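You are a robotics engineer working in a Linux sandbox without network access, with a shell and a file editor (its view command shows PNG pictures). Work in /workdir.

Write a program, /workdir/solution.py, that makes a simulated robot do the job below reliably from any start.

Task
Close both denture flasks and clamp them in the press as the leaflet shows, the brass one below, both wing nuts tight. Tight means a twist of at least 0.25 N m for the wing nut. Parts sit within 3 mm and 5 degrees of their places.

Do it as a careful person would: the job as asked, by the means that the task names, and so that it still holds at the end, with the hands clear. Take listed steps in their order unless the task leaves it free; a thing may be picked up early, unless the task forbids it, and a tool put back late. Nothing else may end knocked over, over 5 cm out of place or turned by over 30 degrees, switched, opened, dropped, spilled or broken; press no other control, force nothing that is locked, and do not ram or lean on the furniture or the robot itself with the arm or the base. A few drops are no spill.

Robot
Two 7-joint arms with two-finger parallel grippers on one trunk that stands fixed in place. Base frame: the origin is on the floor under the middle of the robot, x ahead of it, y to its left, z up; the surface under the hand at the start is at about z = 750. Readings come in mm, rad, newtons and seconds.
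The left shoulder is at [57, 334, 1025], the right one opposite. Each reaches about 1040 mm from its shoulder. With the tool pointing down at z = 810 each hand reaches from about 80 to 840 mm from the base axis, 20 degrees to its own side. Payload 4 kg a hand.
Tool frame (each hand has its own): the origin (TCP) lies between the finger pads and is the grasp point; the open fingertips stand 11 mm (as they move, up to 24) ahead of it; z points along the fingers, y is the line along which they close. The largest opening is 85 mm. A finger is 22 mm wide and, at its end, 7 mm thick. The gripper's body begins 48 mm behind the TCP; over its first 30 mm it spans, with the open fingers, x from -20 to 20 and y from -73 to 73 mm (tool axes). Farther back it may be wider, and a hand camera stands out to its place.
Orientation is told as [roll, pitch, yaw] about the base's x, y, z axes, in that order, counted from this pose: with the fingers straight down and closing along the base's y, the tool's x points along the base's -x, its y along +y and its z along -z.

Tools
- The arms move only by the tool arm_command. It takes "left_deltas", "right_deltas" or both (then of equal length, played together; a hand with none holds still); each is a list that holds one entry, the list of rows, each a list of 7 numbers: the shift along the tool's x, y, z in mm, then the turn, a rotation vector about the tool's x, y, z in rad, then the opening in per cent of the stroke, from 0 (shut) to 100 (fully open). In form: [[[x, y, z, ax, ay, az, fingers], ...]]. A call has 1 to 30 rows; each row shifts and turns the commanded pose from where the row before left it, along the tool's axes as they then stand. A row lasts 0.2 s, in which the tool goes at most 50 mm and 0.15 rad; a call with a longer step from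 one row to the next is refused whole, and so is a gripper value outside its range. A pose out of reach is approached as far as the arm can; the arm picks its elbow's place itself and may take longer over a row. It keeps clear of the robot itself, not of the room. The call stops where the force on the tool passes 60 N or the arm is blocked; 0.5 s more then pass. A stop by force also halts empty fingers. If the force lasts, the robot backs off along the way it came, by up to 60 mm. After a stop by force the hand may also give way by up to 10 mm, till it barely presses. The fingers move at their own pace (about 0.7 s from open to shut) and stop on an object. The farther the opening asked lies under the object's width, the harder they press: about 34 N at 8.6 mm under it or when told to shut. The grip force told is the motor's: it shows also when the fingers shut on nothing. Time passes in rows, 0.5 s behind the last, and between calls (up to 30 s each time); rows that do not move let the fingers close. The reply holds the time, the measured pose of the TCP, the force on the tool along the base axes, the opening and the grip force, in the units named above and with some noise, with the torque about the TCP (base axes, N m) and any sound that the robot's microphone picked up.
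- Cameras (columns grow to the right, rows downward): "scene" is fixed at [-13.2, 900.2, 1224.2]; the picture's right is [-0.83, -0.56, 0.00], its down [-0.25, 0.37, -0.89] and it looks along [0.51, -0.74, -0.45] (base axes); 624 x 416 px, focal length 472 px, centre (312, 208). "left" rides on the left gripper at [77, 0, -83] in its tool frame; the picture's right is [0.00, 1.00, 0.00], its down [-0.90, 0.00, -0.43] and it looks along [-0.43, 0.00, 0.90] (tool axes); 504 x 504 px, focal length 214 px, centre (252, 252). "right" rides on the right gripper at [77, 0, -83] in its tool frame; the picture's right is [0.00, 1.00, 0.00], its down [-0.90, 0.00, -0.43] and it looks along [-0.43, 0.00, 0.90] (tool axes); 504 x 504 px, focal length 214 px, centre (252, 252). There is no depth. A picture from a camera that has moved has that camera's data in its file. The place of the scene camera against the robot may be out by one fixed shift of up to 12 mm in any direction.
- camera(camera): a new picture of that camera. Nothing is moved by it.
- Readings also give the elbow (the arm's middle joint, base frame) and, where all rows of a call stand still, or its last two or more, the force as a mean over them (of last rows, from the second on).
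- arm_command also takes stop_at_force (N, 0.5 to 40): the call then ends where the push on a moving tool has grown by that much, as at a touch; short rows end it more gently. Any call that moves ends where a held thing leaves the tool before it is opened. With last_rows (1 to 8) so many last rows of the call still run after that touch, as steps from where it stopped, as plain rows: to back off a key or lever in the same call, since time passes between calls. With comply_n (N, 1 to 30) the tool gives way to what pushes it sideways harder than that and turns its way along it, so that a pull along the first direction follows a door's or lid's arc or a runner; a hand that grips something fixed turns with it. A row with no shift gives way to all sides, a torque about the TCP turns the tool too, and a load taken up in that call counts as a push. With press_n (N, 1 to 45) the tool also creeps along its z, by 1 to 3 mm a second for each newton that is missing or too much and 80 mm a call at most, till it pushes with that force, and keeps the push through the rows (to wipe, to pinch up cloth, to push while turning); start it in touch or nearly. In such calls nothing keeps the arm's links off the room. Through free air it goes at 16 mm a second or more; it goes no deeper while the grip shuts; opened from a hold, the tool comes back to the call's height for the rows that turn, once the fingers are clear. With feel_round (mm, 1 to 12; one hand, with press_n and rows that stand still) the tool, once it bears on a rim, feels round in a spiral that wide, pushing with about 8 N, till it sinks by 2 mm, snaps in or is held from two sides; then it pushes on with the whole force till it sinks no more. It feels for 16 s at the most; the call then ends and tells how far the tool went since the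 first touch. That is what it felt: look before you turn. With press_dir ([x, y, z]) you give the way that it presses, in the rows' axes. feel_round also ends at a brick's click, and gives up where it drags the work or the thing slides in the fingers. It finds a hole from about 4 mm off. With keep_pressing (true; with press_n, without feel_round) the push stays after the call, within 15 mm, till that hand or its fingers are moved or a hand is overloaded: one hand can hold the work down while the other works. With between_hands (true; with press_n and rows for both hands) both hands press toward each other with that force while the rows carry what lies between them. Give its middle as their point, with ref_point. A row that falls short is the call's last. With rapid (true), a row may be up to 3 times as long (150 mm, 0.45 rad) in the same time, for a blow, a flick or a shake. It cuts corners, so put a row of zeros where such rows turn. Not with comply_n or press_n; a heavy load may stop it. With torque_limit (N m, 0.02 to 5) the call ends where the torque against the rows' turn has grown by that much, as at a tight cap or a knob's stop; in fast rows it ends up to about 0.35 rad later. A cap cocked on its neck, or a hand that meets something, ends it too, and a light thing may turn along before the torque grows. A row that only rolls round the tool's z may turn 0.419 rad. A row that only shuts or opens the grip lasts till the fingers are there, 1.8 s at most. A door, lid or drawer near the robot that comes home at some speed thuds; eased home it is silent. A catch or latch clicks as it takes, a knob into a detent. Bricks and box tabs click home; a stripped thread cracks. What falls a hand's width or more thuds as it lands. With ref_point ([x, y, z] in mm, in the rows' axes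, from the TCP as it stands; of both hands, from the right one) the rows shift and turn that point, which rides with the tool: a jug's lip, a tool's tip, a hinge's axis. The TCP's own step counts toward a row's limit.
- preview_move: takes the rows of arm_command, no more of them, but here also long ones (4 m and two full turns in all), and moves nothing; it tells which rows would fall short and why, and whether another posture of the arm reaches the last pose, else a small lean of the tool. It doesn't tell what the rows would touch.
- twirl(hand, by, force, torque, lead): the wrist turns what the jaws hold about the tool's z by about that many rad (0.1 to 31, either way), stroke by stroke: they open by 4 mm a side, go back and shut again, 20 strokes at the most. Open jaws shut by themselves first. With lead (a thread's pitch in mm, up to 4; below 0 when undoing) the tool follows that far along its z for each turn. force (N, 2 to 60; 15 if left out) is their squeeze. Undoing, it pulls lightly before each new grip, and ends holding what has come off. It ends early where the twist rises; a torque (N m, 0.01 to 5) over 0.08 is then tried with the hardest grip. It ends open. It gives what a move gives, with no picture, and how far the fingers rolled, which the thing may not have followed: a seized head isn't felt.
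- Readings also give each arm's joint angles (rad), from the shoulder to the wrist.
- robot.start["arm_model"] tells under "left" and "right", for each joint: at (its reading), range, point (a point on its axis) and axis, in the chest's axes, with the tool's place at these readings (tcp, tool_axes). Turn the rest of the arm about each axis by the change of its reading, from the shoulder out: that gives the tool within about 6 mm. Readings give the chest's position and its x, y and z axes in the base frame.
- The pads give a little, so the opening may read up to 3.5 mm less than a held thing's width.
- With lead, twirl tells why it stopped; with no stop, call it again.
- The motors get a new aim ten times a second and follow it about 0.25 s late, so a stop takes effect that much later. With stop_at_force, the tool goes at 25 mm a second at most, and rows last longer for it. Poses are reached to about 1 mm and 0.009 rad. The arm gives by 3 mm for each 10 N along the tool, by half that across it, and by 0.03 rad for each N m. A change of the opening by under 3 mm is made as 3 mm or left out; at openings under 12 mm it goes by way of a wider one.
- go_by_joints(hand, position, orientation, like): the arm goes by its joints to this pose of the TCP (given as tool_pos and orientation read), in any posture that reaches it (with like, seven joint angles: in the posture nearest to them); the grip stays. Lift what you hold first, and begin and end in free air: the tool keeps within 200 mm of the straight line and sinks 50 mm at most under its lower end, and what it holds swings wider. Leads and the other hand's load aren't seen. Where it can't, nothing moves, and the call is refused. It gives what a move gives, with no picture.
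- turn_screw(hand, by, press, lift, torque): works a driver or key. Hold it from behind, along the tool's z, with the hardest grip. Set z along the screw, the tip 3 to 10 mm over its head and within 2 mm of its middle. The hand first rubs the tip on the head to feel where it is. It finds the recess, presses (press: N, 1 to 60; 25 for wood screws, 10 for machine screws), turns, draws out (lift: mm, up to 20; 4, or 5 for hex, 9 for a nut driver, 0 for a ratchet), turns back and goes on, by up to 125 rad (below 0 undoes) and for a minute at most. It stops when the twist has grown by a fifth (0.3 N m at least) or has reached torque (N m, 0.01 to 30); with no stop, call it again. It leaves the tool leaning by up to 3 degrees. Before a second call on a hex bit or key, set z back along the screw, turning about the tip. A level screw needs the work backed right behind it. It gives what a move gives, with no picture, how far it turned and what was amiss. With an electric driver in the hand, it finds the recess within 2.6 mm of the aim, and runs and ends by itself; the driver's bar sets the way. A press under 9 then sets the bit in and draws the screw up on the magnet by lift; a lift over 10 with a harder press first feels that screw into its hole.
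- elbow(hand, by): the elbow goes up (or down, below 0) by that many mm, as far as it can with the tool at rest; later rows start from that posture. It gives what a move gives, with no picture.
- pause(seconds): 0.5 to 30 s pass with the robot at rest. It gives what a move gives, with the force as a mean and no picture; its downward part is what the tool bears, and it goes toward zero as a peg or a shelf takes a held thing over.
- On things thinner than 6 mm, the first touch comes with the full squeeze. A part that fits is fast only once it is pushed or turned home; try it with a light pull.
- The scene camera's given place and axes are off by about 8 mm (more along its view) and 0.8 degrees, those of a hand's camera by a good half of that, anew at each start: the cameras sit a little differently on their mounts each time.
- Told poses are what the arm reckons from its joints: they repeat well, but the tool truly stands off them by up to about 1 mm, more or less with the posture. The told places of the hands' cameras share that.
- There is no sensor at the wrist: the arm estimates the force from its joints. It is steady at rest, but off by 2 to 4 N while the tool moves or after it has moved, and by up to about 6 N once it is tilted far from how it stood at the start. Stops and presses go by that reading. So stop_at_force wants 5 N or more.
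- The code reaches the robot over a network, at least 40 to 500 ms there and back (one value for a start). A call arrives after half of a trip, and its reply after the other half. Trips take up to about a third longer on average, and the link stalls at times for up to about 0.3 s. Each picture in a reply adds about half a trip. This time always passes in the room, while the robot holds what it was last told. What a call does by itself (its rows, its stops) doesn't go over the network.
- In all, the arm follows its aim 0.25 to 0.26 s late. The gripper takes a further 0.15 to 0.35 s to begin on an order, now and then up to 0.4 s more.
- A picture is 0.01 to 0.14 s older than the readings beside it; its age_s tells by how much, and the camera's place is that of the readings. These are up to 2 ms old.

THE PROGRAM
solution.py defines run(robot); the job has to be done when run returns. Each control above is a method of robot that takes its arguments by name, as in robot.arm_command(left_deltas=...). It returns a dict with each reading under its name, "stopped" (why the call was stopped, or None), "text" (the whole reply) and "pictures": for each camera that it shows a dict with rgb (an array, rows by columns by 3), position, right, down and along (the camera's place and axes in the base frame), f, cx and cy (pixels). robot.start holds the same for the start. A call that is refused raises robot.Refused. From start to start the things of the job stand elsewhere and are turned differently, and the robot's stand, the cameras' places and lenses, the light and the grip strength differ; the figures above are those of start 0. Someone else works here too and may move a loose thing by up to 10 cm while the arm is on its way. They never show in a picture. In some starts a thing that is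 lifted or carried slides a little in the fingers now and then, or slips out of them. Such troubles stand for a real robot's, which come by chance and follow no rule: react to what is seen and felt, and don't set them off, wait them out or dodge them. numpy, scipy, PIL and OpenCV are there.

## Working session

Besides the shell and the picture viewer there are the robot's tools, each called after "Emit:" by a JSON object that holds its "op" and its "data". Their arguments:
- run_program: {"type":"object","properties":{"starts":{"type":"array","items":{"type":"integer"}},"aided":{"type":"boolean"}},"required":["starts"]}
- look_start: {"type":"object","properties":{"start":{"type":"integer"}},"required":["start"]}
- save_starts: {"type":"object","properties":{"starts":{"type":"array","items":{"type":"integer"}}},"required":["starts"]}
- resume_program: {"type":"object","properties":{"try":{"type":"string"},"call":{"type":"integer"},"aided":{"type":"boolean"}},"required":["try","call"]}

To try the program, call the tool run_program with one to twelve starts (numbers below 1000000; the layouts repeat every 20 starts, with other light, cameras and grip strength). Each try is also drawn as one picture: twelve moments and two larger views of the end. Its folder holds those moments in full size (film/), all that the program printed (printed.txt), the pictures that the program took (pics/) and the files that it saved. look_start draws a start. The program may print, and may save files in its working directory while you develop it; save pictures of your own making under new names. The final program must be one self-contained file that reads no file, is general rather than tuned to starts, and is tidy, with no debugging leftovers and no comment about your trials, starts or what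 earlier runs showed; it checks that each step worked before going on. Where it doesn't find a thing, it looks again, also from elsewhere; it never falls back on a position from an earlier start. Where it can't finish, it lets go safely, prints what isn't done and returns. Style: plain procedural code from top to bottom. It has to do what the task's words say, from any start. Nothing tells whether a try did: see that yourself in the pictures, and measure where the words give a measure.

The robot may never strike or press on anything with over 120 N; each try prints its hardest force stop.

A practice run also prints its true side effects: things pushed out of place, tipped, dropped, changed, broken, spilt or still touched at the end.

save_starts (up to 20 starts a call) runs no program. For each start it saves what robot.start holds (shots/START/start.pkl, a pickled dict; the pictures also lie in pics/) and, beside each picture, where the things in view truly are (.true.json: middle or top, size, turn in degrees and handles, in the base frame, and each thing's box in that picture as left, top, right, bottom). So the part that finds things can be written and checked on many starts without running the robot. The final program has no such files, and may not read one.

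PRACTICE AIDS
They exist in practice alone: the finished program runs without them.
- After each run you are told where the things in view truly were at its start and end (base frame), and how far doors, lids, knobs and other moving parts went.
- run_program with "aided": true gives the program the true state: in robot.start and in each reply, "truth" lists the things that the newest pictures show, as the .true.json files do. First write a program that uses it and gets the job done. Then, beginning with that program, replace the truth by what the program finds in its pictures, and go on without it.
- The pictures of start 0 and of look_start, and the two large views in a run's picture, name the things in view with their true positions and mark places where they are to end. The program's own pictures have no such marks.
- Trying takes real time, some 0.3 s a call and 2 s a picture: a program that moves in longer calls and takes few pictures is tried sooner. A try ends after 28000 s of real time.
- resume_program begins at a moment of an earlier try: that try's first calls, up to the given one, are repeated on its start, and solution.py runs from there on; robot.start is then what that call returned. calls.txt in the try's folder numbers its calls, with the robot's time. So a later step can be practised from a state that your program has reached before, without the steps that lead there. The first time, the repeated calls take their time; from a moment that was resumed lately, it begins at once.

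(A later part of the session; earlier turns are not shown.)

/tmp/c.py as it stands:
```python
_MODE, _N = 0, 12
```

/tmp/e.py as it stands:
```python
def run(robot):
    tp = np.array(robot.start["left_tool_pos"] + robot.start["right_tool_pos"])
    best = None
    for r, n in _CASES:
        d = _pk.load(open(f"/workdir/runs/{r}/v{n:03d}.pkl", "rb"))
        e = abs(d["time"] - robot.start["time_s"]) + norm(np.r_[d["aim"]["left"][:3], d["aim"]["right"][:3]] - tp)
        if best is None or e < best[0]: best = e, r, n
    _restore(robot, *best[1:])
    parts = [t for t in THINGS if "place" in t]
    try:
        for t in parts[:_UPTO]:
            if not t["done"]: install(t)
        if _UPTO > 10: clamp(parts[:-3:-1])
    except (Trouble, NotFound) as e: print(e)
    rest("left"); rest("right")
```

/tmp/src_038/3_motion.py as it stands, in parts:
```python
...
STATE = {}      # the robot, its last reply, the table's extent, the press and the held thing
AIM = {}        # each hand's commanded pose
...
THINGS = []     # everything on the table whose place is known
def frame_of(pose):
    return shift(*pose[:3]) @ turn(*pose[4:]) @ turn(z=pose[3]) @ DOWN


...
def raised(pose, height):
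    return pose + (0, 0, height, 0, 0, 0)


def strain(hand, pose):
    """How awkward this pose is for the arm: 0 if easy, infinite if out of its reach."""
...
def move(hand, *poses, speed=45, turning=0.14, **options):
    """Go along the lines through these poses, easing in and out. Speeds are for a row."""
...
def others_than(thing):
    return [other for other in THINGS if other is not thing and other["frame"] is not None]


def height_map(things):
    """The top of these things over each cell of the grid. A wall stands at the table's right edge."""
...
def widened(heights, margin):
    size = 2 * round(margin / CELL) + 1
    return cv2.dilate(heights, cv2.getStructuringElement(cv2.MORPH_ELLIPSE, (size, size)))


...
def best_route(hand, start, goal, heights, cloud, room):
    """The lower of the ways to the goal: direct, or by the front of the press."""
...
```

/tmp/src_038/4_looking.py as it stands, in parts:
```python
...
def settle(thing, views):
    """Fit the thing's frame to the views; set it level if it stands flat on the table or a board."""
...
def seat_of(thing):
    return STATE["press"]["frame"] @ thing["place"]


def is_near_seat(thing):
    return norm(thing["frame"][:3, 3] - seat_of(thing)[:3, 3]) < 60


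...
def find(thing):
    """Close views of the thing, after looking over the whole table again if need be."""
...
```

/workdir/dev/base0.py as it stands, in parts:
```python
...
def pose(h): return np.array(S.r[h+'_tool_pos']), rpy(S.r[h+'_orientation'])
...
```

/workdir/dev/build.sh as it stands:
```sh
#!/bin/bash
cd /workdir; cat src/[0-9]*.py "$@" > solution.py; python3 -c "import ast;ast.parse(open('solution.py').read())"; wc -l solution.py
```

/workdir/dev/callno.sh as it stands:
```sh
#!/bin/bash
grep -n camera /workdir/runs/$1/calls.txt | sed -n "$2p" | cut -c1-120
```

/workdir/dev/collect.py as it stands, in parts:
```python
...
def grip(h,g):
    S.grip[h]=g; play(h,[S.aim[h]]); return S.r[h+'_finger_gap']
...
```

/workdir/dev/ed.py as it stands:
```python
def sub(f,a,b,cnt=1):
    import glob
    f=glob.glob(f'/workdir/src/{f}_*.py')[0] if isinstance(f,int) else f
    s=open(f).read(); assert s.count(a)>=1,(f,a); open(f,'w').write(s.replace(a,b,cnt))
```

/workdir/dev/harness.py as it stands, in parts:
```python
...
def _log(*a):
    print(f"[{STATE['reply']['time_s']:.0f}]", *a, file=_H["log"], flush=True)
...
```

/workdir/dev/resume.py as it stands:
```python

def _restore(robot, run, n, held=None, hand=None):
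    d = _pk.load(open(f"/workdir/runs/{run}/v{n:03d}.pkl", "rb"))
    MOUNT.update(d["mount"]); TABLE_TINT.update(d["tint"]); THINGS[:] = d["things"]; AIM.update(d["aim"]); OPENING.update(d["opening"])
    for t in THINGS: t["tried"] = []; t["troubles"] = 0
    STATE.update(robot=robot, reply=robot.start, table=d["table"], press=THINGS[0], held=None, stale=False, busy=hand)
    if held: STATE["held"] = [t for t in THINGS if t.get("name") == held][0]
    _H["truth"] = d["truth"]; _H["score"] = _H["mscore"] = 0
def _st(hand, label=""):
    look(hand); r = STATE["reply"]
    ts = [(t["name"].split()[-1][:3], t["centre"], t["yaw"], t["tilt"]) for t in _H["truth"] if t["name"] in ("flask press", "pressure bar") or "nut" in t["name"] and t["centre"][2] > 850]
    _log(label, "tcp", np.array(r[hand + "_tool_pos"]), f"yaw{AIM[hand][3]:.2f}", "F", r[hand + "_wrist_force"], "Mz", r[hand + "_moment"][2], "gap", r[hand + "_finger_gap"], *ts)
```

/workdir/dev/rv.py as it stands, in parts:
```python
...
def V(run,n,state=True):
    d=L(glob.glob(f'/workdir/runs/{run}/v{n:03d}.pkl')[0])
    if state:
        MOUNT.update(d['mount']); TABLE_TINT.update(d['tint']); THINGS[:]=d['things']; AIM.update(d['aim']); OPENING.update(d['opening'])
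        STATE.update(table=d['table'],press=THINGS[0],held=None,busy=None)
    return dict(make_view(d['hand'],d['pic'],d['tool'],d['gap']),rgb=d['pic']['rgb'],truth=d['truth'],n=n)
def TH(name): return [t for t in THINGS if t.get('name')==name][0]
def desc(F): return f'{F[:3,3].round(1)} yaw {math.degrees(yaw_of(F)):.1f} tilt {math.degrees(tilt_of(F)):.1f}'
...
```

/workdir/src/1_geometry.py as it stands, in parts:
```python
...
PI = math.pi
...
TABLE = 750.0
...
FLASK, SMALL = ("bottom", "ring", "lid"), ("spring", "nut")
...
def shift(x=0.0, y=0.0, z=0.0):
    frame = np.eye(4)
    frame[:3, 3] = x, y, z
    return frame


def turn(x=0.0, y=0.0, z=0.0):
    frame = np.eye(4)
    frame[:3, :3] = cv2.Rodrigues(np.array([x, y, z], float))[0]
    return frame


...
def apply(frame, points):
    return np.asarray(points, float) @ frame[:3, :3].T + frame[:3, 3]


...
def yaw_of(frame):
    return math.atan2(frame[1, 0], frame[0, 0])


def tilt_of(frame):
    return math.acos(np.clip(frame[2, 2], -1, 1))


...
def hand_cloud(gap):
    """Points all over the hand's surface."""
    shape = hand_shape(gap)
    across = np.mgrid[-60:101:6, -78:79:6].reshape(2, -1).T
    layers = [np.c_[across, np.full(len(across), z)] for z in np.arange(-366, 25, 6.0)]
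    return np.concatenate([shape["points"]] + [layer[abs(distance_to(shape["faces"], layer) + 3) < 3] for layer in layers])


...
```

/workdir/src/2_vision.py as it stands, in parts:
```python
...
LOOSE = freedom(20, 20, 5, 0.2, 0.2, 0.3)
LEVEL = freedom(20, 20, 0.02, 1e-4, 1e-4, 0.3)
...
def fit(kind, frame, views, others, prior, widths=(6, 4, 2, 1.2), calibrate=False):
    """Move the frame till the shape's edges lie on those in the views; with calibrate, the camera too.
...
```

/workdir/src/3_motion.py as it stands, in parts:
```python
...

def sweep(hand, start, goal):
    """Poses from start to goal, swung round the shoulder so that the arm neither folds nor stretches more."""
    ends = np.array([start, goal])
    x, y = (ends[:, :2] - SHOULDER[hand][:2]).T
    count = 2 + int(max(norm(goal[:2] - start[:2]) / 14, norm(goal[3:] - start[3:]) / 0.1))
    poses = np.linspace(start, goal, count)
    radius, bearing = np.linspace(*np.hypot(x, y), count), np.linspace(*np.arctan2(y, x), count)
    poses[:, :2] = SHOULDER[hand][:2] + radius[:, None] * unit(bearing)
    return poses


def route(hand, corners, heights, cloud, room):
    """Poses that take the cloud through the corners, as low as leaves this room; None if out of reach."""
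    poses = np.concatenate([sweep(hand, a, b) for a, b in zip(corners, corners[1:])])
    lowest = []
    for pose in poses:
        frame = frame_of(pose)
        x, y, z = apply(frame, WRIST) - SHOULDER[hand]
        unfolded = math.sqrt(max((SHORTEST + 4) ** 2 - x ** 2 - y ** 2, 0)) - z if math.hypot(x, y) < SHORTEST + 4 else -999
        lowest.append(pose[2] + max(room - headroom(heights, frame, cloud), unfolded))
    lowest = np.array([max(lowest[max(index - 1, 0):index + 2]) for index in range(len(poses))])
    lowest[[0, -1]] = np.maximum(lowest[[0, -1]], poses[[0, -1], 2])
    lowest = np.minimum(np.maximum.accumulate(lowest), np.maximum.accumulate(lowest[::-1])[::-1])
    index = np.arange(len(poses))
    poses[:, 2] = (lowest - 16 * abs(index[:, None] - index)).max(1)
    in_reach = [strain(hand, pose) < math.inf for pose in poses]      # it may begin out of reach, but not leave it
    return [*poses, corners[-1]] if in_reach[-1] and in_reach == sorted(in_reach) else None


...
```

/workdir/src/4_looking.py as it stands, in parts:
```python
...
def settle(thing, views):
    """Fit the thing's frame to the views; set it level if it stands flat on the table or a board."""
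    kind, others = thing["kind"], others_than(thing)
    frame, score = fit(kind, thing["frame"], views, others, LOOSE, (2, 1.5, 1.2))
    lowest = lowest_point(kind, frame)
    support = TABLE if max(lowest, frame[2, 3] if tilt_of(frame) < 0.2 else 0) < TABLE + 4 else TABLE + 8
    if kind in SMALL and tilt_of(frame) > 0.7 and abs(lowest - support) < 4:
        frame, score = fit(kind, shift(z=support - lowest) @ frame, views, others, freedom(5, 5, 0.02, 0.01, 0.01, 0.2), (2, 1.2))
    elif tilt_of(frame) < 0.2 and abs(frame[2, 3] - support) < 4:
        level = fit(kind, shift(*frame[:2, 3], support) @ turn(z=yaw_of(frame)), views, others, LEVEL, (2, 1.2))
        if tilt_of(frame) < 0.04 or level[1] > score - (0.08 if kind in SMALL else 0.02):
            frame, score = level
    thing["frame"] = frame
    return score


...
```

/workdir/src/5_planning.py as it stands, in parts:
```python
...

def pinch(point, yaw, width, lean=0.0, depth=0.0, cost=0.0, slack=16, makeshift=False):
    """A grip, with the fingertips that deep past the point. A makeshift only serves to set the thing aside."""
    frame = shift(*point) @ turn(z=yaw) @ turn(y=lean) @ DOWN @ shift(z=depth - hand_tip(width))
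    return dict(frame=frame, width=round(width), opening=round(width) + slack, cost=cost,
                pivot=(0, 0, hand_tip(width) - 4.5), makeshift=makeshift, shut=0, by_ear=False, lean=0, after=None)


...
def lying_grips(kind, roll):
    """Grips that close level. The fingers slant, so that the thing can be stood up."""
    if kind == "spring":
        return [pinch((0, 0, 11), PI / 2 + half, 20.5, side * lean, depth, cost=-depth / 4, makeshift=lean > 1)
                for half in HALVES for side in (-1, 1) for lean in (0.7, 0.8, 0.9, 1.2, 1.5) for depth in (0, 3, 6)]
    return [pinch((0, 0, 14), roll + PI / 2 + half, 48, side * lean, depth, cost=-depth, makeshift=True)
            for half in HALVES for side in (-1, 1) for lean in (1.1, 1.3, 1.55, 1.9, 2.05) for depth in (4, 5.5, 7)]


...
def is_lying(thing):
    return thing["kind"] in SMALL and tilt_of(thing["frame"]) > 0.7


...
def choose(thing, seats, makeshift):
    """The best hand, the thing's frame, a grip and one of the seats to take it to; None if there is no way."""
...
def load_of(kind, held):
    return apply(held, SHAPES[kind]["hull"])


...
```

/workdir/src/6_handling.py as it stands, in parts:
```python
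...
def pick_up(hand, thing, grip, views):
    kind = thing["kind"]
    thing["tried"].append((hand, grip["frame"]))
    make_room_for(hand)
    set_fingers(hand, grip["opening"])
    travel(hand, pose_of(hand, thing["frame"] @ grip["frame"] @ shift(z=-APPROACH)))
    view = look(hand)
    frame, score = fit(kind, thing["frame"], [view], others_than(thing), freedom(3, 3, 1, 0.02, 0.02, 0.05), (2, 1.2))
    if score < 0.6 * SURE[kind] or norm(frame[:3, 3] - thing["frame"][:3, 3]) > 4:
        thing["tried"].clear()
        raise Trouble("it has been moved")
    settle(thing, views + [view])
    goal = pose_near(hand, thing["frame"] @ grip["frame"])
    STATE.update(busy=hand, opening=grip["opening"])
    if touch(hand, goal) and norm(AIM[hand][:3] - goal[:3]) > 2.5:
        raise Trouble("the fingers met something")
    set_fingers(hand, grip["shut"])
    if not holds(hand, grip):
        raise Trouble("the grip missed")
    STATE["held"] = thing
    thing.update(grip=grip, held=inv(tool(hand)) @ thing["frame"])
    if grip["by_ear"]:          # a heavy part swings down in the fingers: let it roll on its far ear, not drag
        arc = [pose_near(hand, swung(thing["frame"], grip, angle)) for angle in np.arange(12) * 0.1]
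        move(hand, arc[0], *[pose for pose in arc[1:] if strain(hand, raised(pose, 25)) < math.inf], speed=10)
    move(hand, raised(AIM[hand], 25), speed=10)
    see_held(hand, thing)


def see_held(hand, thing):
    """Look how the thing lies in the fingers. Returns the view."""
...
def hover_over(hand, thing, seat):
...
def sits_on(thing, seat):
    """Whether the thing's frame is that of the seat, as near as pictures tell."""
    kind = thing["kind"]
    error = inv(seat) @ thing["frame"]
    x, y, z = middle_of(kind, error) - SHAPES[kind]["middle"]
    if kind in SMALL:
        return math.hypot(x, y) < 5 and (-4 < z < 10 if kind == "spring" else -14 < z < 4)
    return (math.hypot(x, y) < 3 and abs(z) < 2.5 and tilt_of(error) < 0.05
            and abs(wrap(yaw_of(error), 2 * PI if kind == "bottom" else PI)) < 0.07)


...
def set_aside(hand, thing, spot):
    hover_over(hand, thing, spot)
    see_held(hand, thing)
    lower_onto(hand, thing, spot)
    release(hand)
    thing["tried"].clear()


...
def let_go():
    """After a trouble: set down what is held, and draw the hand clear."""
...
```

View /workdir/view/a.png

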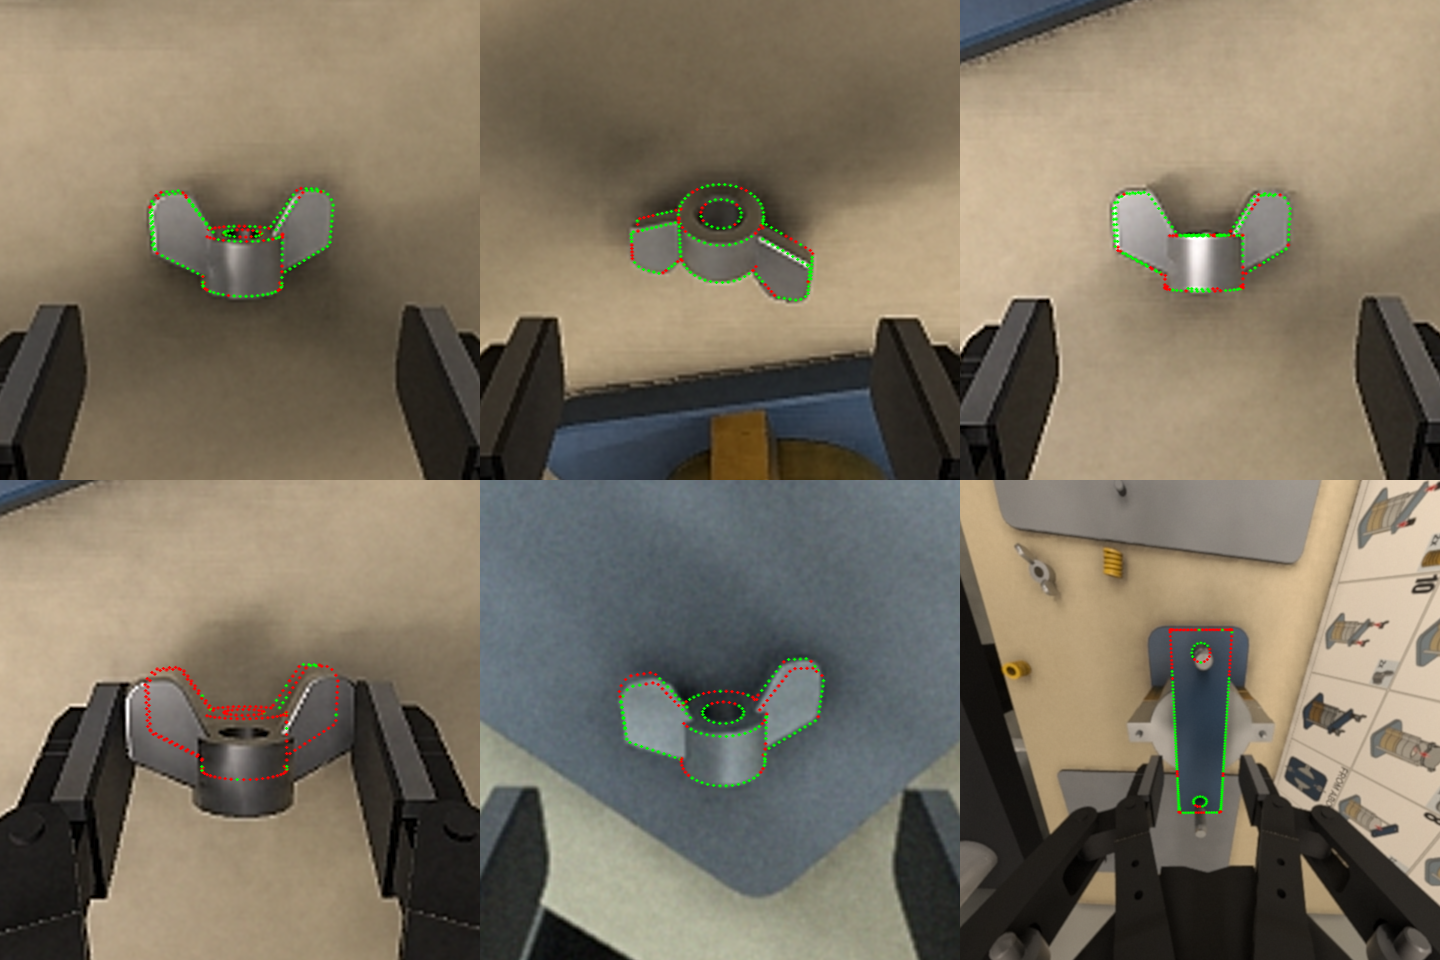

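```bash
cd /workdir; cat > /tmp/p.py <<'E'
exec(open('/workdir/dev/ed.py').read())
sub(3,'''def sweep(hand''','''def wall_room(pose, cloud):
    return apply(frame_of(pose), cloud)[:, 1].min() - STATE["table"][0, 1]


def sweep(hand''')
sub(3,'''    for pose in poses:
        frame = frame_of(pose)
        x, y, z''','''    for pose in poses:
        pose[1] += max(0, 24 - wall_room(pose, cloud))
        frame = frame_of(pose)
        x, y, z''')
sub(6,'''        move(hand, arc[0], *[pose for pose in arc[1:] if strain(hand, raised(pose, 25)) < math.inf], speed=10)
''','''        arc[1:] = [pose for pose in arc[1:]
                   if strain(hand, raised(pose, 25)) < math.inf and wall_room(pose, hand_cloud(grip["width"])) > 8]
        move(hand, *arc, speed=10)
''')
sub(4,'''    """Fit the thing's frame to the views; set it level if it stands flat on the table or a board."""''',
'''    """Fit the thing's frame to the views; set it level if it stands flat on the table, a board or its seat."""''')
sub(4,'''    if kind in SMALL and tilt_of(frame) > 0.7 and''','''    support = seat_of(thing)[2, 3] if is_near_seat(thing) else support
    if kind in SMALL and tilt_of(frame) > 0.7 and''')
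sub(4,'(0.08 if kind in SMALL else 0.02)','(0.02 if kind in FLASK else 0.08)')
E
python3 /tmp/p.py; cat > /tmp/a.py <<'E'
exec(open('/workdir/dev/rv.py').read())
v=V('044_start61',92); t=TH('bar'); F=t['frame']; o=others_than(t)
f,s=fit('bar',F,[v],o,LOOSE,(2,1.5,1.2)); print(desc(f),s)
f,s=fit('bar',shift(*f[:2,3],890)@turn(z=yaw_of(f)),[v],o,LEVEL,(2,1.2)); print(desc(f),s)
print(settle(t,[v]),desc(t['frame']),sits_on(t,seat_of(t)))
v=V('044_start73',52); t=TH('alloy lid'); STATE['held']=t; print(STATE['table'],wall_room(AIM['right'],hand_cloud(18)))
H=np.maximum(height_map(others_than(t)),TABLE+45)
r=best_route('right',AIM['right'],np.array([536,80,933,-3.1,0,0]),widened(H,12),np.r_[hand_cloud(18),load_of('lid',t['held'])],10); print(np.array(r)[::5])
E
python3 /tmp/a.py; grep -n "tilt\|t[0-9]*/[0-9]*" runs/044*/log.txt | grep "inspect == bar" | cut -c1-120
```

```text
[514.6  98.4 890.3] yaw 95.8 tilt 5.3 0.6806074386588538
[515.5  98.6 890. ] yaw 95.7 tilt 0.0 0.6665798024947837
0.6666416542057975 [515.5  98.6 890. ] yaw 95.7 tilt 0.0 True
[[ 346. -490.]
 [ 994.  622.]] -1.9270456290599896
[[ 543.85 -352.34  906.02   -5.27    0.11   -0.  ]
 [ 551.21 -308.62  906.02   -4.95    0.1    -0.  ]
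 [ 548.52 -237.78  906.02   -4.63    0.08   -0.  ]
 [ 535.58 -167.22  906.02   -4.31    0.06   -0.  ]
 [ 512.44  -98.42  906.02   -3.99    0.05   -0.  ]
 [ 479.32  -32.87  906.02   -3.67    0.03   -0.  ]
 [ 436.7    27.98  906.02   -3.36    0.01   -0.  ]
 [ 396.21   72.34  920.8    -3.1     0.      0.  ]
 [ 464.44   80.5   920.88   -3.1     0.      0.  ]
 [ 536.     80.    933.     -3.1     0.      0.  ]]
runs/044_start53/log.txt:73:[451] inspect == bar v59 ok s0.82 m0.81 err[-0.2  1.   0. ] y-0 t0/0 
runs/044_start55/log.txt:73:[480] inspect == bar v66 ok s0.84 m0.73 err[0.8 0.8 0.3] y-0 t12/11 
runs/044_start61/log.txt:101:[606] inspect == bar v76 ok s0.60 m0.78 err[ 0.4  0.7 -0.9] y0 t8/7 
runs/044_start61/log.txt:108:[644] inspect == bar v82 ok s0.75 m0.77 err[-0.2  0.7 -0. ] y0 t0/0 cpu5
runs/044_start61/log.txt:116:[688] inspect == bar v87 ok s0.73 m0.69 err[0.4 0.2 0. ] y0 t0/0 
runs/044_start61/log.txt:132:[790] inspect == bar v101 ok s0.71 m0.71 err[ 0.8 -0.  -0.7] y-0 t6/0 
runs/044_start61/log.txt:157:[880] inspect == bar v112 ok s0.76 m0.80 err[ 1.   0.2 -0.3] y-0 t3/0 
runs/044_start70/log.txt:72:[409] inspect == bar v59 ok s0.62 m0.76 err[ 1.9 -1.1  1.1] y-0 t7/5 
runs/044_start75/log.txt:88:[546] inspect == bar v76 ok s0.77 m0.66 err[ 0.9 -0.1 -0.2] y-0 t11/11 
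```

```bash
cd /workdir; python3 - <<'E'
exec(open('/workdir/dev/ed.py').read())
sub(6,'''    return (math.hypot(x, y) < 3 and abs(z) < 2.5''','''    return (math.hypot(x, y) < (3 if kind in FLASK else 5) and abs(z) < 2.5''')
E
cat > /tmp/f.py <<'E'
def run(robot):
    global lying_grips
    _restore(robot, "044_start55", 93)
    t = [t for t in THINGS if t.get("name") == "first nut"][0]
    fs = free_spots
    for z, shut in _VAR:
        def lying_grips(kind, roll):
            return [dict(pinch((0, 0, z), roll + PI / 2 + half, 48, side * lean, depth, cost=-depth, makeshift=True), shut=shut)
                    for half in HALVES for side in (-1, 1) for lean in (1.1, 1.3, 1.55, 1.9, 2.05) for depth in (4, 5.5, 7)]
        _log("-----", z, shut)
        try:
            views = find(t); t["tried"].clear()
            if not is_lying(t): _log("upright"); break
            hand, t["frame"], grip, seat = choose(t, fs(t), makeshift=True)
            F = t["frame"]
            pick_up(hand, t, grip, views)
            _log("grip", STATE["reply"][hand + "_gripper_force"])
            hover_over(hand, t, seat); see_held(hand, t)
            set_aside(hand, t, shift(450, 60, F[2, 3]) @ shift(*-F[:3, 3]) @ F)
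        except Trouble:
            let_go()
E
echo "_VAR = [(17, 44)] * 3 + [(14, 44)] * 2 + [(17, 0)] * 3" > /tmp/c.py; dev/build.sh dev/harness.py dev/resume.py /tmp/c.py /tmp/f.py; dev/callno.sh 044_start55 93
```

```text
1818 solution.py
270:270 658.3 s camera
```

Emit:
{"op": "resume_program", "data": {"try": "044_start55", "call": 270, "aided": true}}

```text
start 55: the program ran to its end; ended at 1008 s after 129 calls; force stops 0; side effects: none; picture: runs/045_start55/film.png
truly, at the start (base frame, mm): flask press middle [585.0, 22.0, 843.0], turned -100.0 degrees; brass flask bottom middle [419.0, 284.0, 778.0], turned -88.0 degrees; brass flask ring middle [638.0, 337.0, 775.0], turned -95.0 degrees; brass flask lid middle [603.0, 205.0, 766.0], turned 80.0 degrees; alloy flask bottom middle [352.0, -108.0, 777.0], turned -34.0 degrees; alloy flask ring middle [576.0, -193.0, 775.0], turned -91.0 degrees; alloy flask lid middle [595.0, -413.0, 765.0], turned 149.0 degrees; pressure bar middle [434.0, -358.0, 771.0], turned 134.0 degrees; press spring middle [393.0, 0.0, 761.0], turned -130.0 degrees; press spring middle [403.0, 451.0, 760.0], turned 5.0 degrees; wing nut middle [375.0, 91.0, 763.0], turned 65.0 degrees; wing nut middle [323.0, 249.0, 763.0], turned -90.0 degrees; left flask board middle [505.0, 290.0, 760.0], turned -90.0 degrees; right flask board middle [491.0, -262.0, 758.0], turned -91.0 degrees; flask press leaflet middle [817.0, 26.0, 883.0], turned -87.0 degrees
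truly, at the end (base frame, mm): flask press middle [585.0, 22.0, 843.0], turned -100.0 degrees; brass flask bottom middle [585.0, 22.0, 786.0], turned -100.0 degrees; brass flask ring middle [585.0, 22.0, 807.0], turned -100.0 degrees; brass flask lid middle [585.0, 22.0, 826.0], turned 80.0 degrees; alloy flask bottom middle [585.0, 22.0, 848.0], turned -100.0 degrees; alloy flask ring middle [585.0, 22.0, 869.0], turned -100.0 degrees; alloy flask lid middle [586.0, 21.0, 888.0], turned -100.0 degrees; pressure bar middle [584.0, 22.0, 896.0], turned -100.0 degrees; press spring middle [596.0, 87.0, 913.0], turned -144.0 degrees; wing nut middle [442.0, 61.0, 763.0], turned 129.0 degrees; wing nut middle [323.0, 249.0, 763.0], turned -90.0 degrees; left flask board middle [505.0, 290.0, 760.0], turned -90.0 degrees; right flask board middle [491.0, -262.0, 758.0], turned -91.0 degrees; flask press leaflet middle [817.0, 26.0, 883.0], turned -87.0 degrees
```

```bash
cd /workdir; grep -v "stop {\|settle\|MOVED" runs/045*/log.txt | cut -c1-170
```

```text
[658] ----- 17 44
[665] inspect == first nut v2 ok s0.54 m0.53 err[0.7 0.2 0.5] y0 t92/90 cpu4
[665] choose left cost-7.0 w48 pick[453.5  62.2 774.2   2.8  -0.1  -0.3] put[420.7  73.5 774.9   0.6  -0.2   0.3] cpu5
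[683] see_held v4 s0.62/0.59 gap49.3 fz-3.2 slid[-0.1 -0.4  1.2] rot[-0.1  0.6  1.3] err[ 0.9 -0.3  0. ] y-1 t92/90 z35.6 
[683] grip 17.3
[692] see_held v5 s0.51/0.51 gap49.3 fz2.6 slid[-0.9 -0.1  1.1] rot[-0.1  0.6  2.1] err[-0.4  0.8  0.3] y-1 t85/83 z38.2 
[701] see_held v6 s0.59/0.57 gap49.3 fz1.7 slid[ 0.2 -0.2  1.2] rot[-0.1  0.8  1.6] err[ 1.3 -0.7  0.2] y-1 t91/89 z39.5 
[709] ----- 17 44
[718] inspect == first nut v8 ok s0.56 m0.56 err[ 0.8 -0.2  0.5] y0 t91/90 
[718] choose right cost-7.0 w48 pick[460.4  56.  774.1  -0.4  -0.1  -0.3] put[420.7  73.5 774.9  -2.5  -0.2   0.3] cpu5
[746] see_held v10 s0.58/0.58 gap49.3 fz-1.3 slid[-0.5  0.2  2.6] rot[ 0.2 -0.7 -0.3] err[-0.  -0.5  0.1] y1 t90/90 z34.1 
[746] grip 17.2
[755] see_held v11 s0.61/0.59 gap49.3 fz-0.8 slid[-0.4 -0.5  2.6] rot[ 0.2 -1.  -0.4] err[-0.7 -0.   0.5] y1 t85/85 z39.4 
[765] see_held v12 s0.58/0.58 gap49.3 fz-0.2 slid[-0.   0.   2.8] rot[ 0.3 -1.3 -0.4] err[ 0.9 -0.   0.7] y1 t90/90 z39.7 
[772] ----- 17 44
[788] inspect == first nut v14 ok s0.57 m0.57 err[0.1 0.3 0.5] y-0 t91/90 cpu5
[788] choose right cost-7.0 w48 pick[461.7  55.5 774.1  -0.4  -0.1  -0.3] put[420.7  73.5 774.9  -2.5  -0.2   0.3] cpu6
[817] see_held v16 s0.58/0.57 gap49.3 fz-0.5 slid[0.4 0.2 0.6] rot[-0.1 -0.  -0.3] err[ 0.3 -0.4  0.5] y1 t90/90 z35.5 
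[817] grip 14.7
[826] see_held v17 s0.60/0.60 gap49.3 fz-0.7 slid[ 0.2 -0.3  0.5] rot[-0.1 -0.2 -0.2] err[-0.9  0.7  0.3] y0 t86/86 z38.4 
[835] see_held v18 s0.58/0.58 gap49.3 fz-0.6 slid[0.  0.2 0.5] rot[-0.1 -0.3 -0.1] err[ 0.9 -0.1 -0. ] y-0 t90/91 z39.1 
[843] ----- 14 44
[859] inspect == first nut v20 ok s0.57 m0.56 err[0.8 0.1 0.5] y-0 t91/90 cpu5
[859] choose right cost-7.0 w48 pick[458.7  57.3 774.2  -0.4  -0.1  -0.3] put[423.2  75.2 774.7  -2.5  -0.2   0.3] cpu5
[888] see_held v22 s0.53/0.53 gap48.6 fz-1.8 slid[ 0.2 -0.1  0.1] rot[-0.1 -0.2 -0.1] err[ 0.7 -0.1  0.6] y0 t90/90 z35.6 
[888] grip 14.4
[897] see_held v23 s0.59/0.58 gap48.6 fz-0.6 slid[ 0.7 -0.8  0. ] rot[-0.2 -0.4 -0.2] err[-0.6  0.3  0.6] y1 t85/85 z38.5 
[906] see_held v24 s0.55/0.54 gap48.6 fz-0.5 slid[0.5 0.1 0.2] rot[-0.3 -0.6  0. ] err[ 0.9 -0.5  0.2] y-0 t91/91 z39.3 
[914] ----- 14 44
[930] inspect == first nut v26 ok s0.58 m0.57 err[ 0.8 -0.1  0.5] y-0 t91/90 cpu5
[930] choose left cost-7.0 w48 pick[459.6  57.  774.2   2.8  -0.1  -0.3] put[423.2  75.2 774.7   0.6  -0.2   0.3] cpu5
[950] TROUBLE it has slipped out of the fingers v27 ['<module>', 'run', 'pick_up', 'move', 'command', 'lose']
[954] let_go done 
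[954] ----- 17 0
[962] inspect == first nut v29 ok s0.59 m0.57 err[0.  0.3 0.5] y0 t91/90 cpu4
[962] choose right cost-7.0 w48 pick[461.6  55.5 774.2  -0.4  -0.1  -0.3] put[420.7  73.5 774.9  -2.5  -0.2   0.3] cpu4
[988] TROUBLE it has slipped out of the fingers v30 ['<module>', 'run', 'pick_up', 'set_fingers', 'command', 'lose']
[992] let_go done 
[992] ----- 17 0
[1008] inspect == first nut v32 ok s0.59 m0.57 err[ 0.3  0.4 -0. ] y0 t0/0 cpu6
[1008] upright
```

```bash
cd /workdir; python3 - <<'E'
exec(open('/workdir/dev/ed.py').read())
sub(5,'slack=16, makeshift=False):','slack=16, shut=0, makeshift=False):')
sub(5,'makeshift=makeshift, shut=0, by_ear','makeshift=makeshift, shut=shut, by_ear')
sub(5,'''    return [pinch((0, 0, 14), roll + PI / 2 + half, 48, side * lean, depth, cost=-depth, makeshift=True)''',
'''    # A nut is held by its wing tips, and lightly, or it springs out.
    return [pinch((0, 0, 17), roll + PI / 2 + half, 49, side * lean, depth, cost=-depth, shut=45, makeshift=True)''')
E
echo '_CASES = [("044_start55", 93), ("044_start73", 50), ("044_start75", 115)]; _UPTO = 10' > /tmp/c.py;  sed -i 's/if _UPTO > 10: clamp/if _UPTO > 11: clamp/' /tmp/e.py; sed -i 's/_UPTO = 10/_UPTO = 11/' /tmp/c.py; sed -i 's/if not t\["done"\]: install(t)/if not t["done"]: install(t); _H["k"] = _H.get("k", 0) + 1\n            if _H.get("k", 0) >= _COUNT: break/' /tmp/e.py; echo "_COUNT = 1" >> /tmp/c.py; dev/build.sh dev/harness.py dev/resume.py /tmp/c.py /tmp/e.py; dev/callno.sh 044_start73 50;  dev/callno.sh 044_start75 115
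```

```text
1815 solution.py
148:148 433.5 s camera
400:400 919.5 s camera
```

Emit:
{"op": "resume_program", "data": {"try": "044_start55", "call": 270, "aided": true}}

```text
start 55: the program ran to its end; ended at 964 s after 133 calls; force stops 0; side effects: none; picture: runs/046_start55/film.png
truly, at the start (base frame, mm): flask press middle [585.0, 22.0, 843.0], turned -100.0 degrees; brass flask bottom middle [419.0, 284.0, 778.0], turned -88.0 degrees; brass flask ring middle [638.0, 337.0, 775.0], turned -95.0 degrees; brass flask lid middle [603.0, 205.0, 766.0], turned 80.0 degrees; alloy flask bottom middle [352.0, -108.0, 777.0], turned -34.0 degrees; alloy flask ring middle [576.0, -193.0, 775.0], turned -91.0 degrees; alloy flask lid middle [595.0, -413.0, 765.0], turned 149.0 degrees; pressure bar middle [434.0, -358.0, 771.0], turned 134.0 degrees; press spring middle [393.0, 0.0, 761.0], turned -130.0 degrees; press spring middle [403.0, 451.0, 760.0], turned 5.0 degrees; wing nut middle [375.0, 91.0, 763.0], turned 65.0 degrees; wing nut middle [323.0, 249.0, 763.0], turned -90.0 degrees; left flask board middle [505.0, 290.0, 760.0], turned -90.0 degrees; right flask board middle [491.0, -262.0, 758.0], turned -91.0 degrees; flask press leaflet middle [817.0, 26.0, 883.0], turned -87.0 degrees
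truly, at the end (base frame, mm): flask press middle [585.0, 22.0, 843.0], turned -100.0 degrees; brass flask bottom middle [585.0, 22.0, 786.0], turned -100.0 degrees; brass flask ring middle [585.0, 22.0, 807.0], turned -100.0 degrees; brass flask lid middle [585.0, 22.0, 826.0], turned 80.0 degrees; alloy flask bottom middle [585.0, 22.0, 848.0], turned -100.0 degrees; alloy flask ring middle [585.0, 22.0, 869.0], turned -100.0 degrees; alloy flask lid middle [586.0, 21.0, 888.0], turned -100.0 degrees; pressure bar middle [584.0, 22.0, 896.0], turned -100.0 degrees; press spring middle [597.0, 87.0, 913.0], turned -144.0 degrees; press spring middle [573.0, -43.0, 913.0], turned -22.0 degrees; wing nut middle [596.0, 87.0, 938.0], turned -141.0 degrees; wing nut middle [323.0, 249.0, 763.0], turned -90.0 degrees; right flask board middle [491.0, -262.0, 758.0], turned -91.0 degrees; left flask board middle [505.0, 290.0, 760.0], turned -90.0 degrees
first nut: it has slipped out of the fingers
```

Emit:
{"op": "resume_program", "data": {"try": "044_start73", "call": 148, "aided": true}}

```text
start 73: the program ran to its end; ended at 499 s after 25 calls; force stops 0; side effects: none; picture: runs/047_start73/film.png
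truly, at the start (base frame, mm): flask press middle [591.0, 84.0, 843.0], turned -87.0 degrees; brass flask bottom middle [463.0, 481.0, 778.0], turned 83.0 degrees; brass flask ring middle [657.0, 557.0, 772.0], turned -74.0 degrees; brass flask lid middle [589.0, 274.0, 766.0], turned -2.0 degrees; alloy flask bottom middle [444.0, -123.0, 778.0], turned -91.0 degrees; alloy flask ring middle [598.0, -116.0, 775.0], turned -71.0 degrees; alloy flask lid middle [552.0, -352.0, 764.0], turned 148.0 degrees; pressure bar middle [371.0, -288.0, 764.0], turned -79.0 degrees; press spring middle [709.0, 357.0, 769.0], turned 141.0 degrees; press spring middle [447.0, 127.0, 761.0], turned -119.0 degrees; wing nut middle [366.0, 359.0, 763.0], turned 65.0 degrees; wing nut middle [465.0, 79.0, 763.0], turned -170.0 degrees; right flask board middle [527.0, -195.0, 758.0], turned -91.0 degrees; left flask board middle [555.0, 390.0, 760.0], turned -90.0 degrees
truly, at the end (base frame, mm): flask press middle [591.0, 84.0, 843.0], turned -87.0 degrees; brass flask bottom middle [592.0, 84.0, 786.0], turned -87.0 degrees; brass flask ring middle [592.0, 84.0, 807.0], turned 93.0 degrees; brass flask lid middle [592.0, 83.0, 826.0], turned 93.0 degrees; alloy flask bottom middle [592.0, 84.0, 848.0], turned -87.0 degrees; alloy flask ring middle [592.0, 83.0, 869.0], turned 93.0 degrees; alloy flask lid middle [592.0, 83.0, 888.0], turned -87.0 degrees; pressure bar middle [371.0, -288.0, 764.0], turned -79.0 degrees; press spring middle [709.0, 357.0, 769.0], turned 141.0 degrees; press spring middle [447.0, 127.0, 761.0], turned -119.0 degrees; wing nut middle [366.0, 359.0, 763.0], turned 65.0 degrees; wing nut middle [465.0, 79.0, 763.0], turned -170.0 degrees; left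 flask board middle [555.0, 390.0, 760.0], turned -90.0 degrees; right flask board middle [527.0, -195.0, 758.0], turned -91.0 degrees
```

Emit:
{"op": "resume_program", "data": {"try": "044_start75", "call": 400, "aided": true}}

```text
start 75: the program ran to its end; ended at 1124 s after 92 calls; force stops 0; side effects: none; picture: runs/048_start75/film.png
truly, at the start (base frame, mm): flask press middle [585.0, 22.0, 843.0], turned -100.0 degrees; brass flask bottom middle [419.0, 284.0, 778.0], turned -88.0 degrees; brass flask ring middle [638.0, 337.0, 775.0], turned -95.0 degrees; brass flask lid middle [603.0, 205.0, 766.0], turned 80.0 degrees; alloy flask bottom middle [352.0, -108.0, 777.0], turned -34.0 degrees; alloy flask ring middle [576.0, -193.0, 775.0], turned -91.0 degrees; alloy flask lid middle [595.0, -413.0, 765.0], turned 149.0 degrees; pressure bar middle [434.0, -358.0, 771.0], turned 134.0 degrees; press spring middle [393.0, 0.0, 761.0], turned -130.0 degrees; press spring middle [403.0, 451.0, 760.0], turned 5.0 degrees; wing nut middle [375.0, 91.0, 763.0], turned 65.0 degrees; wing nut middle [323.0, 249.0, 763.0], turned -90.0 degrees; left flask board middle [505.0, 290.0, 760.0], turned -90.0 degrees; right flask board middle [491.0, -262.0, 758.0], turned -91.0 degrees
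truly, at the end (base frame, mm): flask press middle [585.0, 22.0, 843.0], turned -100.0 degrees; brass flask bottom middle [585.0, 22.0, 786.0], turned -100.0 degrees; brass flask ring middle [585.0, 22.0, 807.0], turned 80.0 degrees; brass flask lid middle [585.0, 22.0, 826.0], turned 80.0 degrees; alloy flask bottom middle [586.0, 22.0, 848.0], turned -100.0 degrees; alloy flask ring middle [586.0, 21.0, 869.0], turned -100.0 degrees; alloy flask lid middle [585.0, 22.0, 888.0], turned -100.0 degrees; pressure bar middle [585.0, 21.0, 896.0], turned -100.0 degrees; press spring middle [597.0, 87.0, 913.0], turned -129.0 degrees; press spring middle [573.0, -44.0, 913.0], turned -26.0 degrees; wing nut middle [596.0, 87.0, 938.0], turned -140.0 degrees; wing nut middle [573.0, -43.0, 938.0], turned -152.0 degrees; right flask board middle [491.0, -262.0, 758.0], turned -91.0 degrees; left flask board middle [505.0, 290.0, 760.0], turned -90.0 degrees
```

```bash
cd /workdir; for r in 046 047 048; do grep -v "stop {\|settle\|MOVED\|sits_on\|twist" runs/$r*/log.txt | cut -c1-150; done
```

```text
[665] inspect == first nut v2 ok s0.56 m0.55 err[0.7 0.2 0.5] y0 t93/90 
[665] choose none 
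[665] choose left cost-7.0 w49 pick[453.7  62.2 774.    2.8  -0.1  -0.3] put[420.6  73.5 774.8   0.6  -0.2   0.3] cpu5
[683] see_held v4 s0.59/0.58 gap49.3 fz-1.2 slid[ 0.5 -0.7  0.7] rot[0.3 0.2 1. ] err[ 0.8 -0.8  1.3] y-1 t92/90 z35.8 
[685] TROUBLE it has slipped out of the fingers v4 ['hover_over', 'travel', 'go_clear', 'move', 'command', 'lose']
[688] let_go done 
[706] inspect == first nut v8 ok s0.52 m0.56 err[1.  0.  0.5] y1 t90/90 cpu9
[706] choose none 
[706] choose right cost-7.0 w49 pick[475.4  60.1 774.   -0.2  -0.1  -0.3] put[420.6  73.5 774.8  -2.5  -0.2   0.3] 
[734] see_held v10 s0.55/0.55 gap48.3 fz-0.8 slid[-0.2 -0.1  1.9] rot[ 0.1 -0.4 -0.7] err[ 0.4 -0.4  0.6] y-0 t89/90 z35.5 
[743] see_held v11 s0.61/0.59 gap48.3 fz-1.0 slid[ 0.2 -0.7  2. ] rot[ 0.1 -0.4 -0.5] err[-0.6  0.8  0.4] y0 t85/86 z39.4 
[764] inspect == first nut v13 ok s0.62 m0.62 err[0.9 0.3 0.8] y-0 t88/90 cpu4
[764] choose none 
[764] choose left cost-7.0 w49 pick[413.8  68.  774.7   0.6   0.1  -0.2] put[431.2  86.9 777.    1.4  -1.    0.2] 
[782] see_held v15 s0.69/0.66 gap49.3 fz-1.4 slid[0.2 0.5 0.4] rot[-0.3 -0.3 -0.8] err[-0.1  0.   0.2] y1 t90/90 z35.2 
[788] see_held v16 s0.61/0.60 gap49.3 fz1.6 slid[1.  0.6 0.4] rot[-0.3 -0.6 -0.7] err[-0.4 -0.7  1.6] y-0 t18/17 z32.2 
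[806] inspect == first nut v18 ok s0.62 m0.61 err[ 0.5 -0.2 -0. ] y0 t0/0 
[806] choose left cost0.6 w21 pick[430.5  80.8 778.7  -0.3   0.   -0. ] put[597.3  86.5 961.7   0.9  -0.    0. ] 
[823] see_held v20 s0.61/0.62 gap20.6 fz-0.8 slid[-0.1  0.7  0.1] rot[-0.1  0.5 -0.3] err[ 0.6  0.3 -0.4] y0 t0/0 z24.6 
[836] see_held v21 s0.50/0.38 gap20.6 fz0.0 slid[0.9 0.5 0.1] rot[-0.1  0.  -0. ] err[ 0.3 -0.6 -0.3] y-0 t0/0 z196.7 
[836] refit_press s0.75 err[0.9 0.2 0. ] y0 t0/0 
[840] see_held v22 s0.52/0.49 gap20.6 fz5.7 slid[1.  0.5 0.1] rot[-0.  -0.2 -0.4] err[ 1.  -0.  -0.1] y-0 t0/0 z182.9 
[846] see_held v23 s0.53/0.50 gap20.6 fz0.8 slid[ 0.8  0.6 -0.1] rot[ 0.  -0.4 -0.2] err[ 0.9 -0.2 -0.3] y0 t1/0 z182.7 
[854] is_fast True (960.8, -9.5, 960.8, -4.1) 
[854] start_thread True [597.1  87.2 960.8] [3.2, -1.0, -4.1] 
[442] inspect == alloy lid v2 ok s0.68 m0.81 err[-0.9 -1.6  0.3] y0 t6/6 cpu5
[442] choose right cost-0.2 w18 pick[ 580.4 -308.7  786.5   -5.3    0.1   -0. ] put[535.9  80.  904.9  -3.1   0.    0. ] 
[467] see_held v4 s0.67/0.66 gap18.0 fz-5.1 slid[-0.2 -0.   0.5] rot[-0.3  1.5  0.7] err[-0.8 -1.5 -0.2] y-1 t5/6 z115.8 
[477] see_held v5 s0.80/0.80 gap18.0 fz-3.5 slid[0.  0.2 0.1] rot[-0.8  0.8  0.5] err[ 0.7 -1.6 -1.1] y-1 t1/1 z158.9 
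[477] refit_press s0.60 err[ 1.6 -2.1  0. ] y-0 t0/0 
[483] see_held v6 s0.79/0.79 gap18.0 fz2.1 slid[-0.   0.6  1. ] rot[-0.9  0.5  0.4] err[ 0.9 -1.6 -1.1] y-0 t1/0 z129.9 
[926] inspect == second nut v2 ok s0.63 m0.62 err[ 0.9 -0.1  1.2] y-1 t87/90 
[926] choose none 
[926] choose left cost-7.0 w49 pick[401.3 213.2 782.4   0.7  -0.3   0.3] put[435.1 319.1 787.3   3.    0.1   0.8] 
[943] see_held v4 s0.54/0.55 gap48.7 fz-2.7 slid[0.5 0.2 0.9] rot[ 0.2 -0.1  1.4] err[1.  0.5 1.8] y-1 t86/90 z43.0 
[952] see_held v5 s0.55/0.54 gap48.7 fz-0.6 slid[0.9 0.3 0.6] rot[0.2 0.6 0.3] err[ 1.  -0.5  0.5] y-2 t18/21 z39.1 
[969] inspect == second nut v7 ok s0.60 m0.61 err[ 0.2 -0.1  0. ] y0 t0/0 
[969] choose left cost0.6 w21 pick[433.2 318.9 786.7   1.7   0.    0. ] put[574.3 -43.1 961.7   1.4   0.   -0. ] 
[982] see_held v9 s0.62/0.62 gap20.8 fz-1.8 slid[-0.4 -0.4 -0.1] rot[-0.2 -0.2  0.2] err[0.9 0.  0. ] y0 t0/0 z33.0 
[991] see_held v10 s0.42/0.45 gap20.8 fz-0.3 slid[-0.3  0.6 -0.2] rot[-0.3 -0.1  0.1] err[1.1 0.1 0.3] y0 t0/0 z197.3 
[991] refit_press s0.65 err[ 0.2 -0.2  0. ] y0 t0/0 
[994] see_held v11 s0.57/0.55 gap20.8 fz4.8 slid[-0.3  0.7 -0.3] rot[-0.3 -0.2  0.4] err[ 1.1 -0.2  0.3] y0 t0/0 z183.3 
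[1000] see_held v12 s0.50/0.50 gap20.8 fz0.3 slid[-0.   0.9 -0.5] rot[-0.3 -0.3  0.2] err[ 1.4 -0.2  0.2] y1 t1/0 z183.2 
[1008] is_fast True (960.7, -7.8, 960.7, -5.3) 
[1008] start_thread True [573.4 -43.4 960.7] [2.2, 1.4, -5.3] 
```

```bash
cd /workdir; dev/build.sh dev/harness.py; rm -rf /tmp/src_048; cp -r src /tmp/src_048; du -sh runs; df -h /workdir | tail -1
```

```text
1785 solution.py
6.2G	runs
/dev/vda        252G  7.7G   74G  10% /
```

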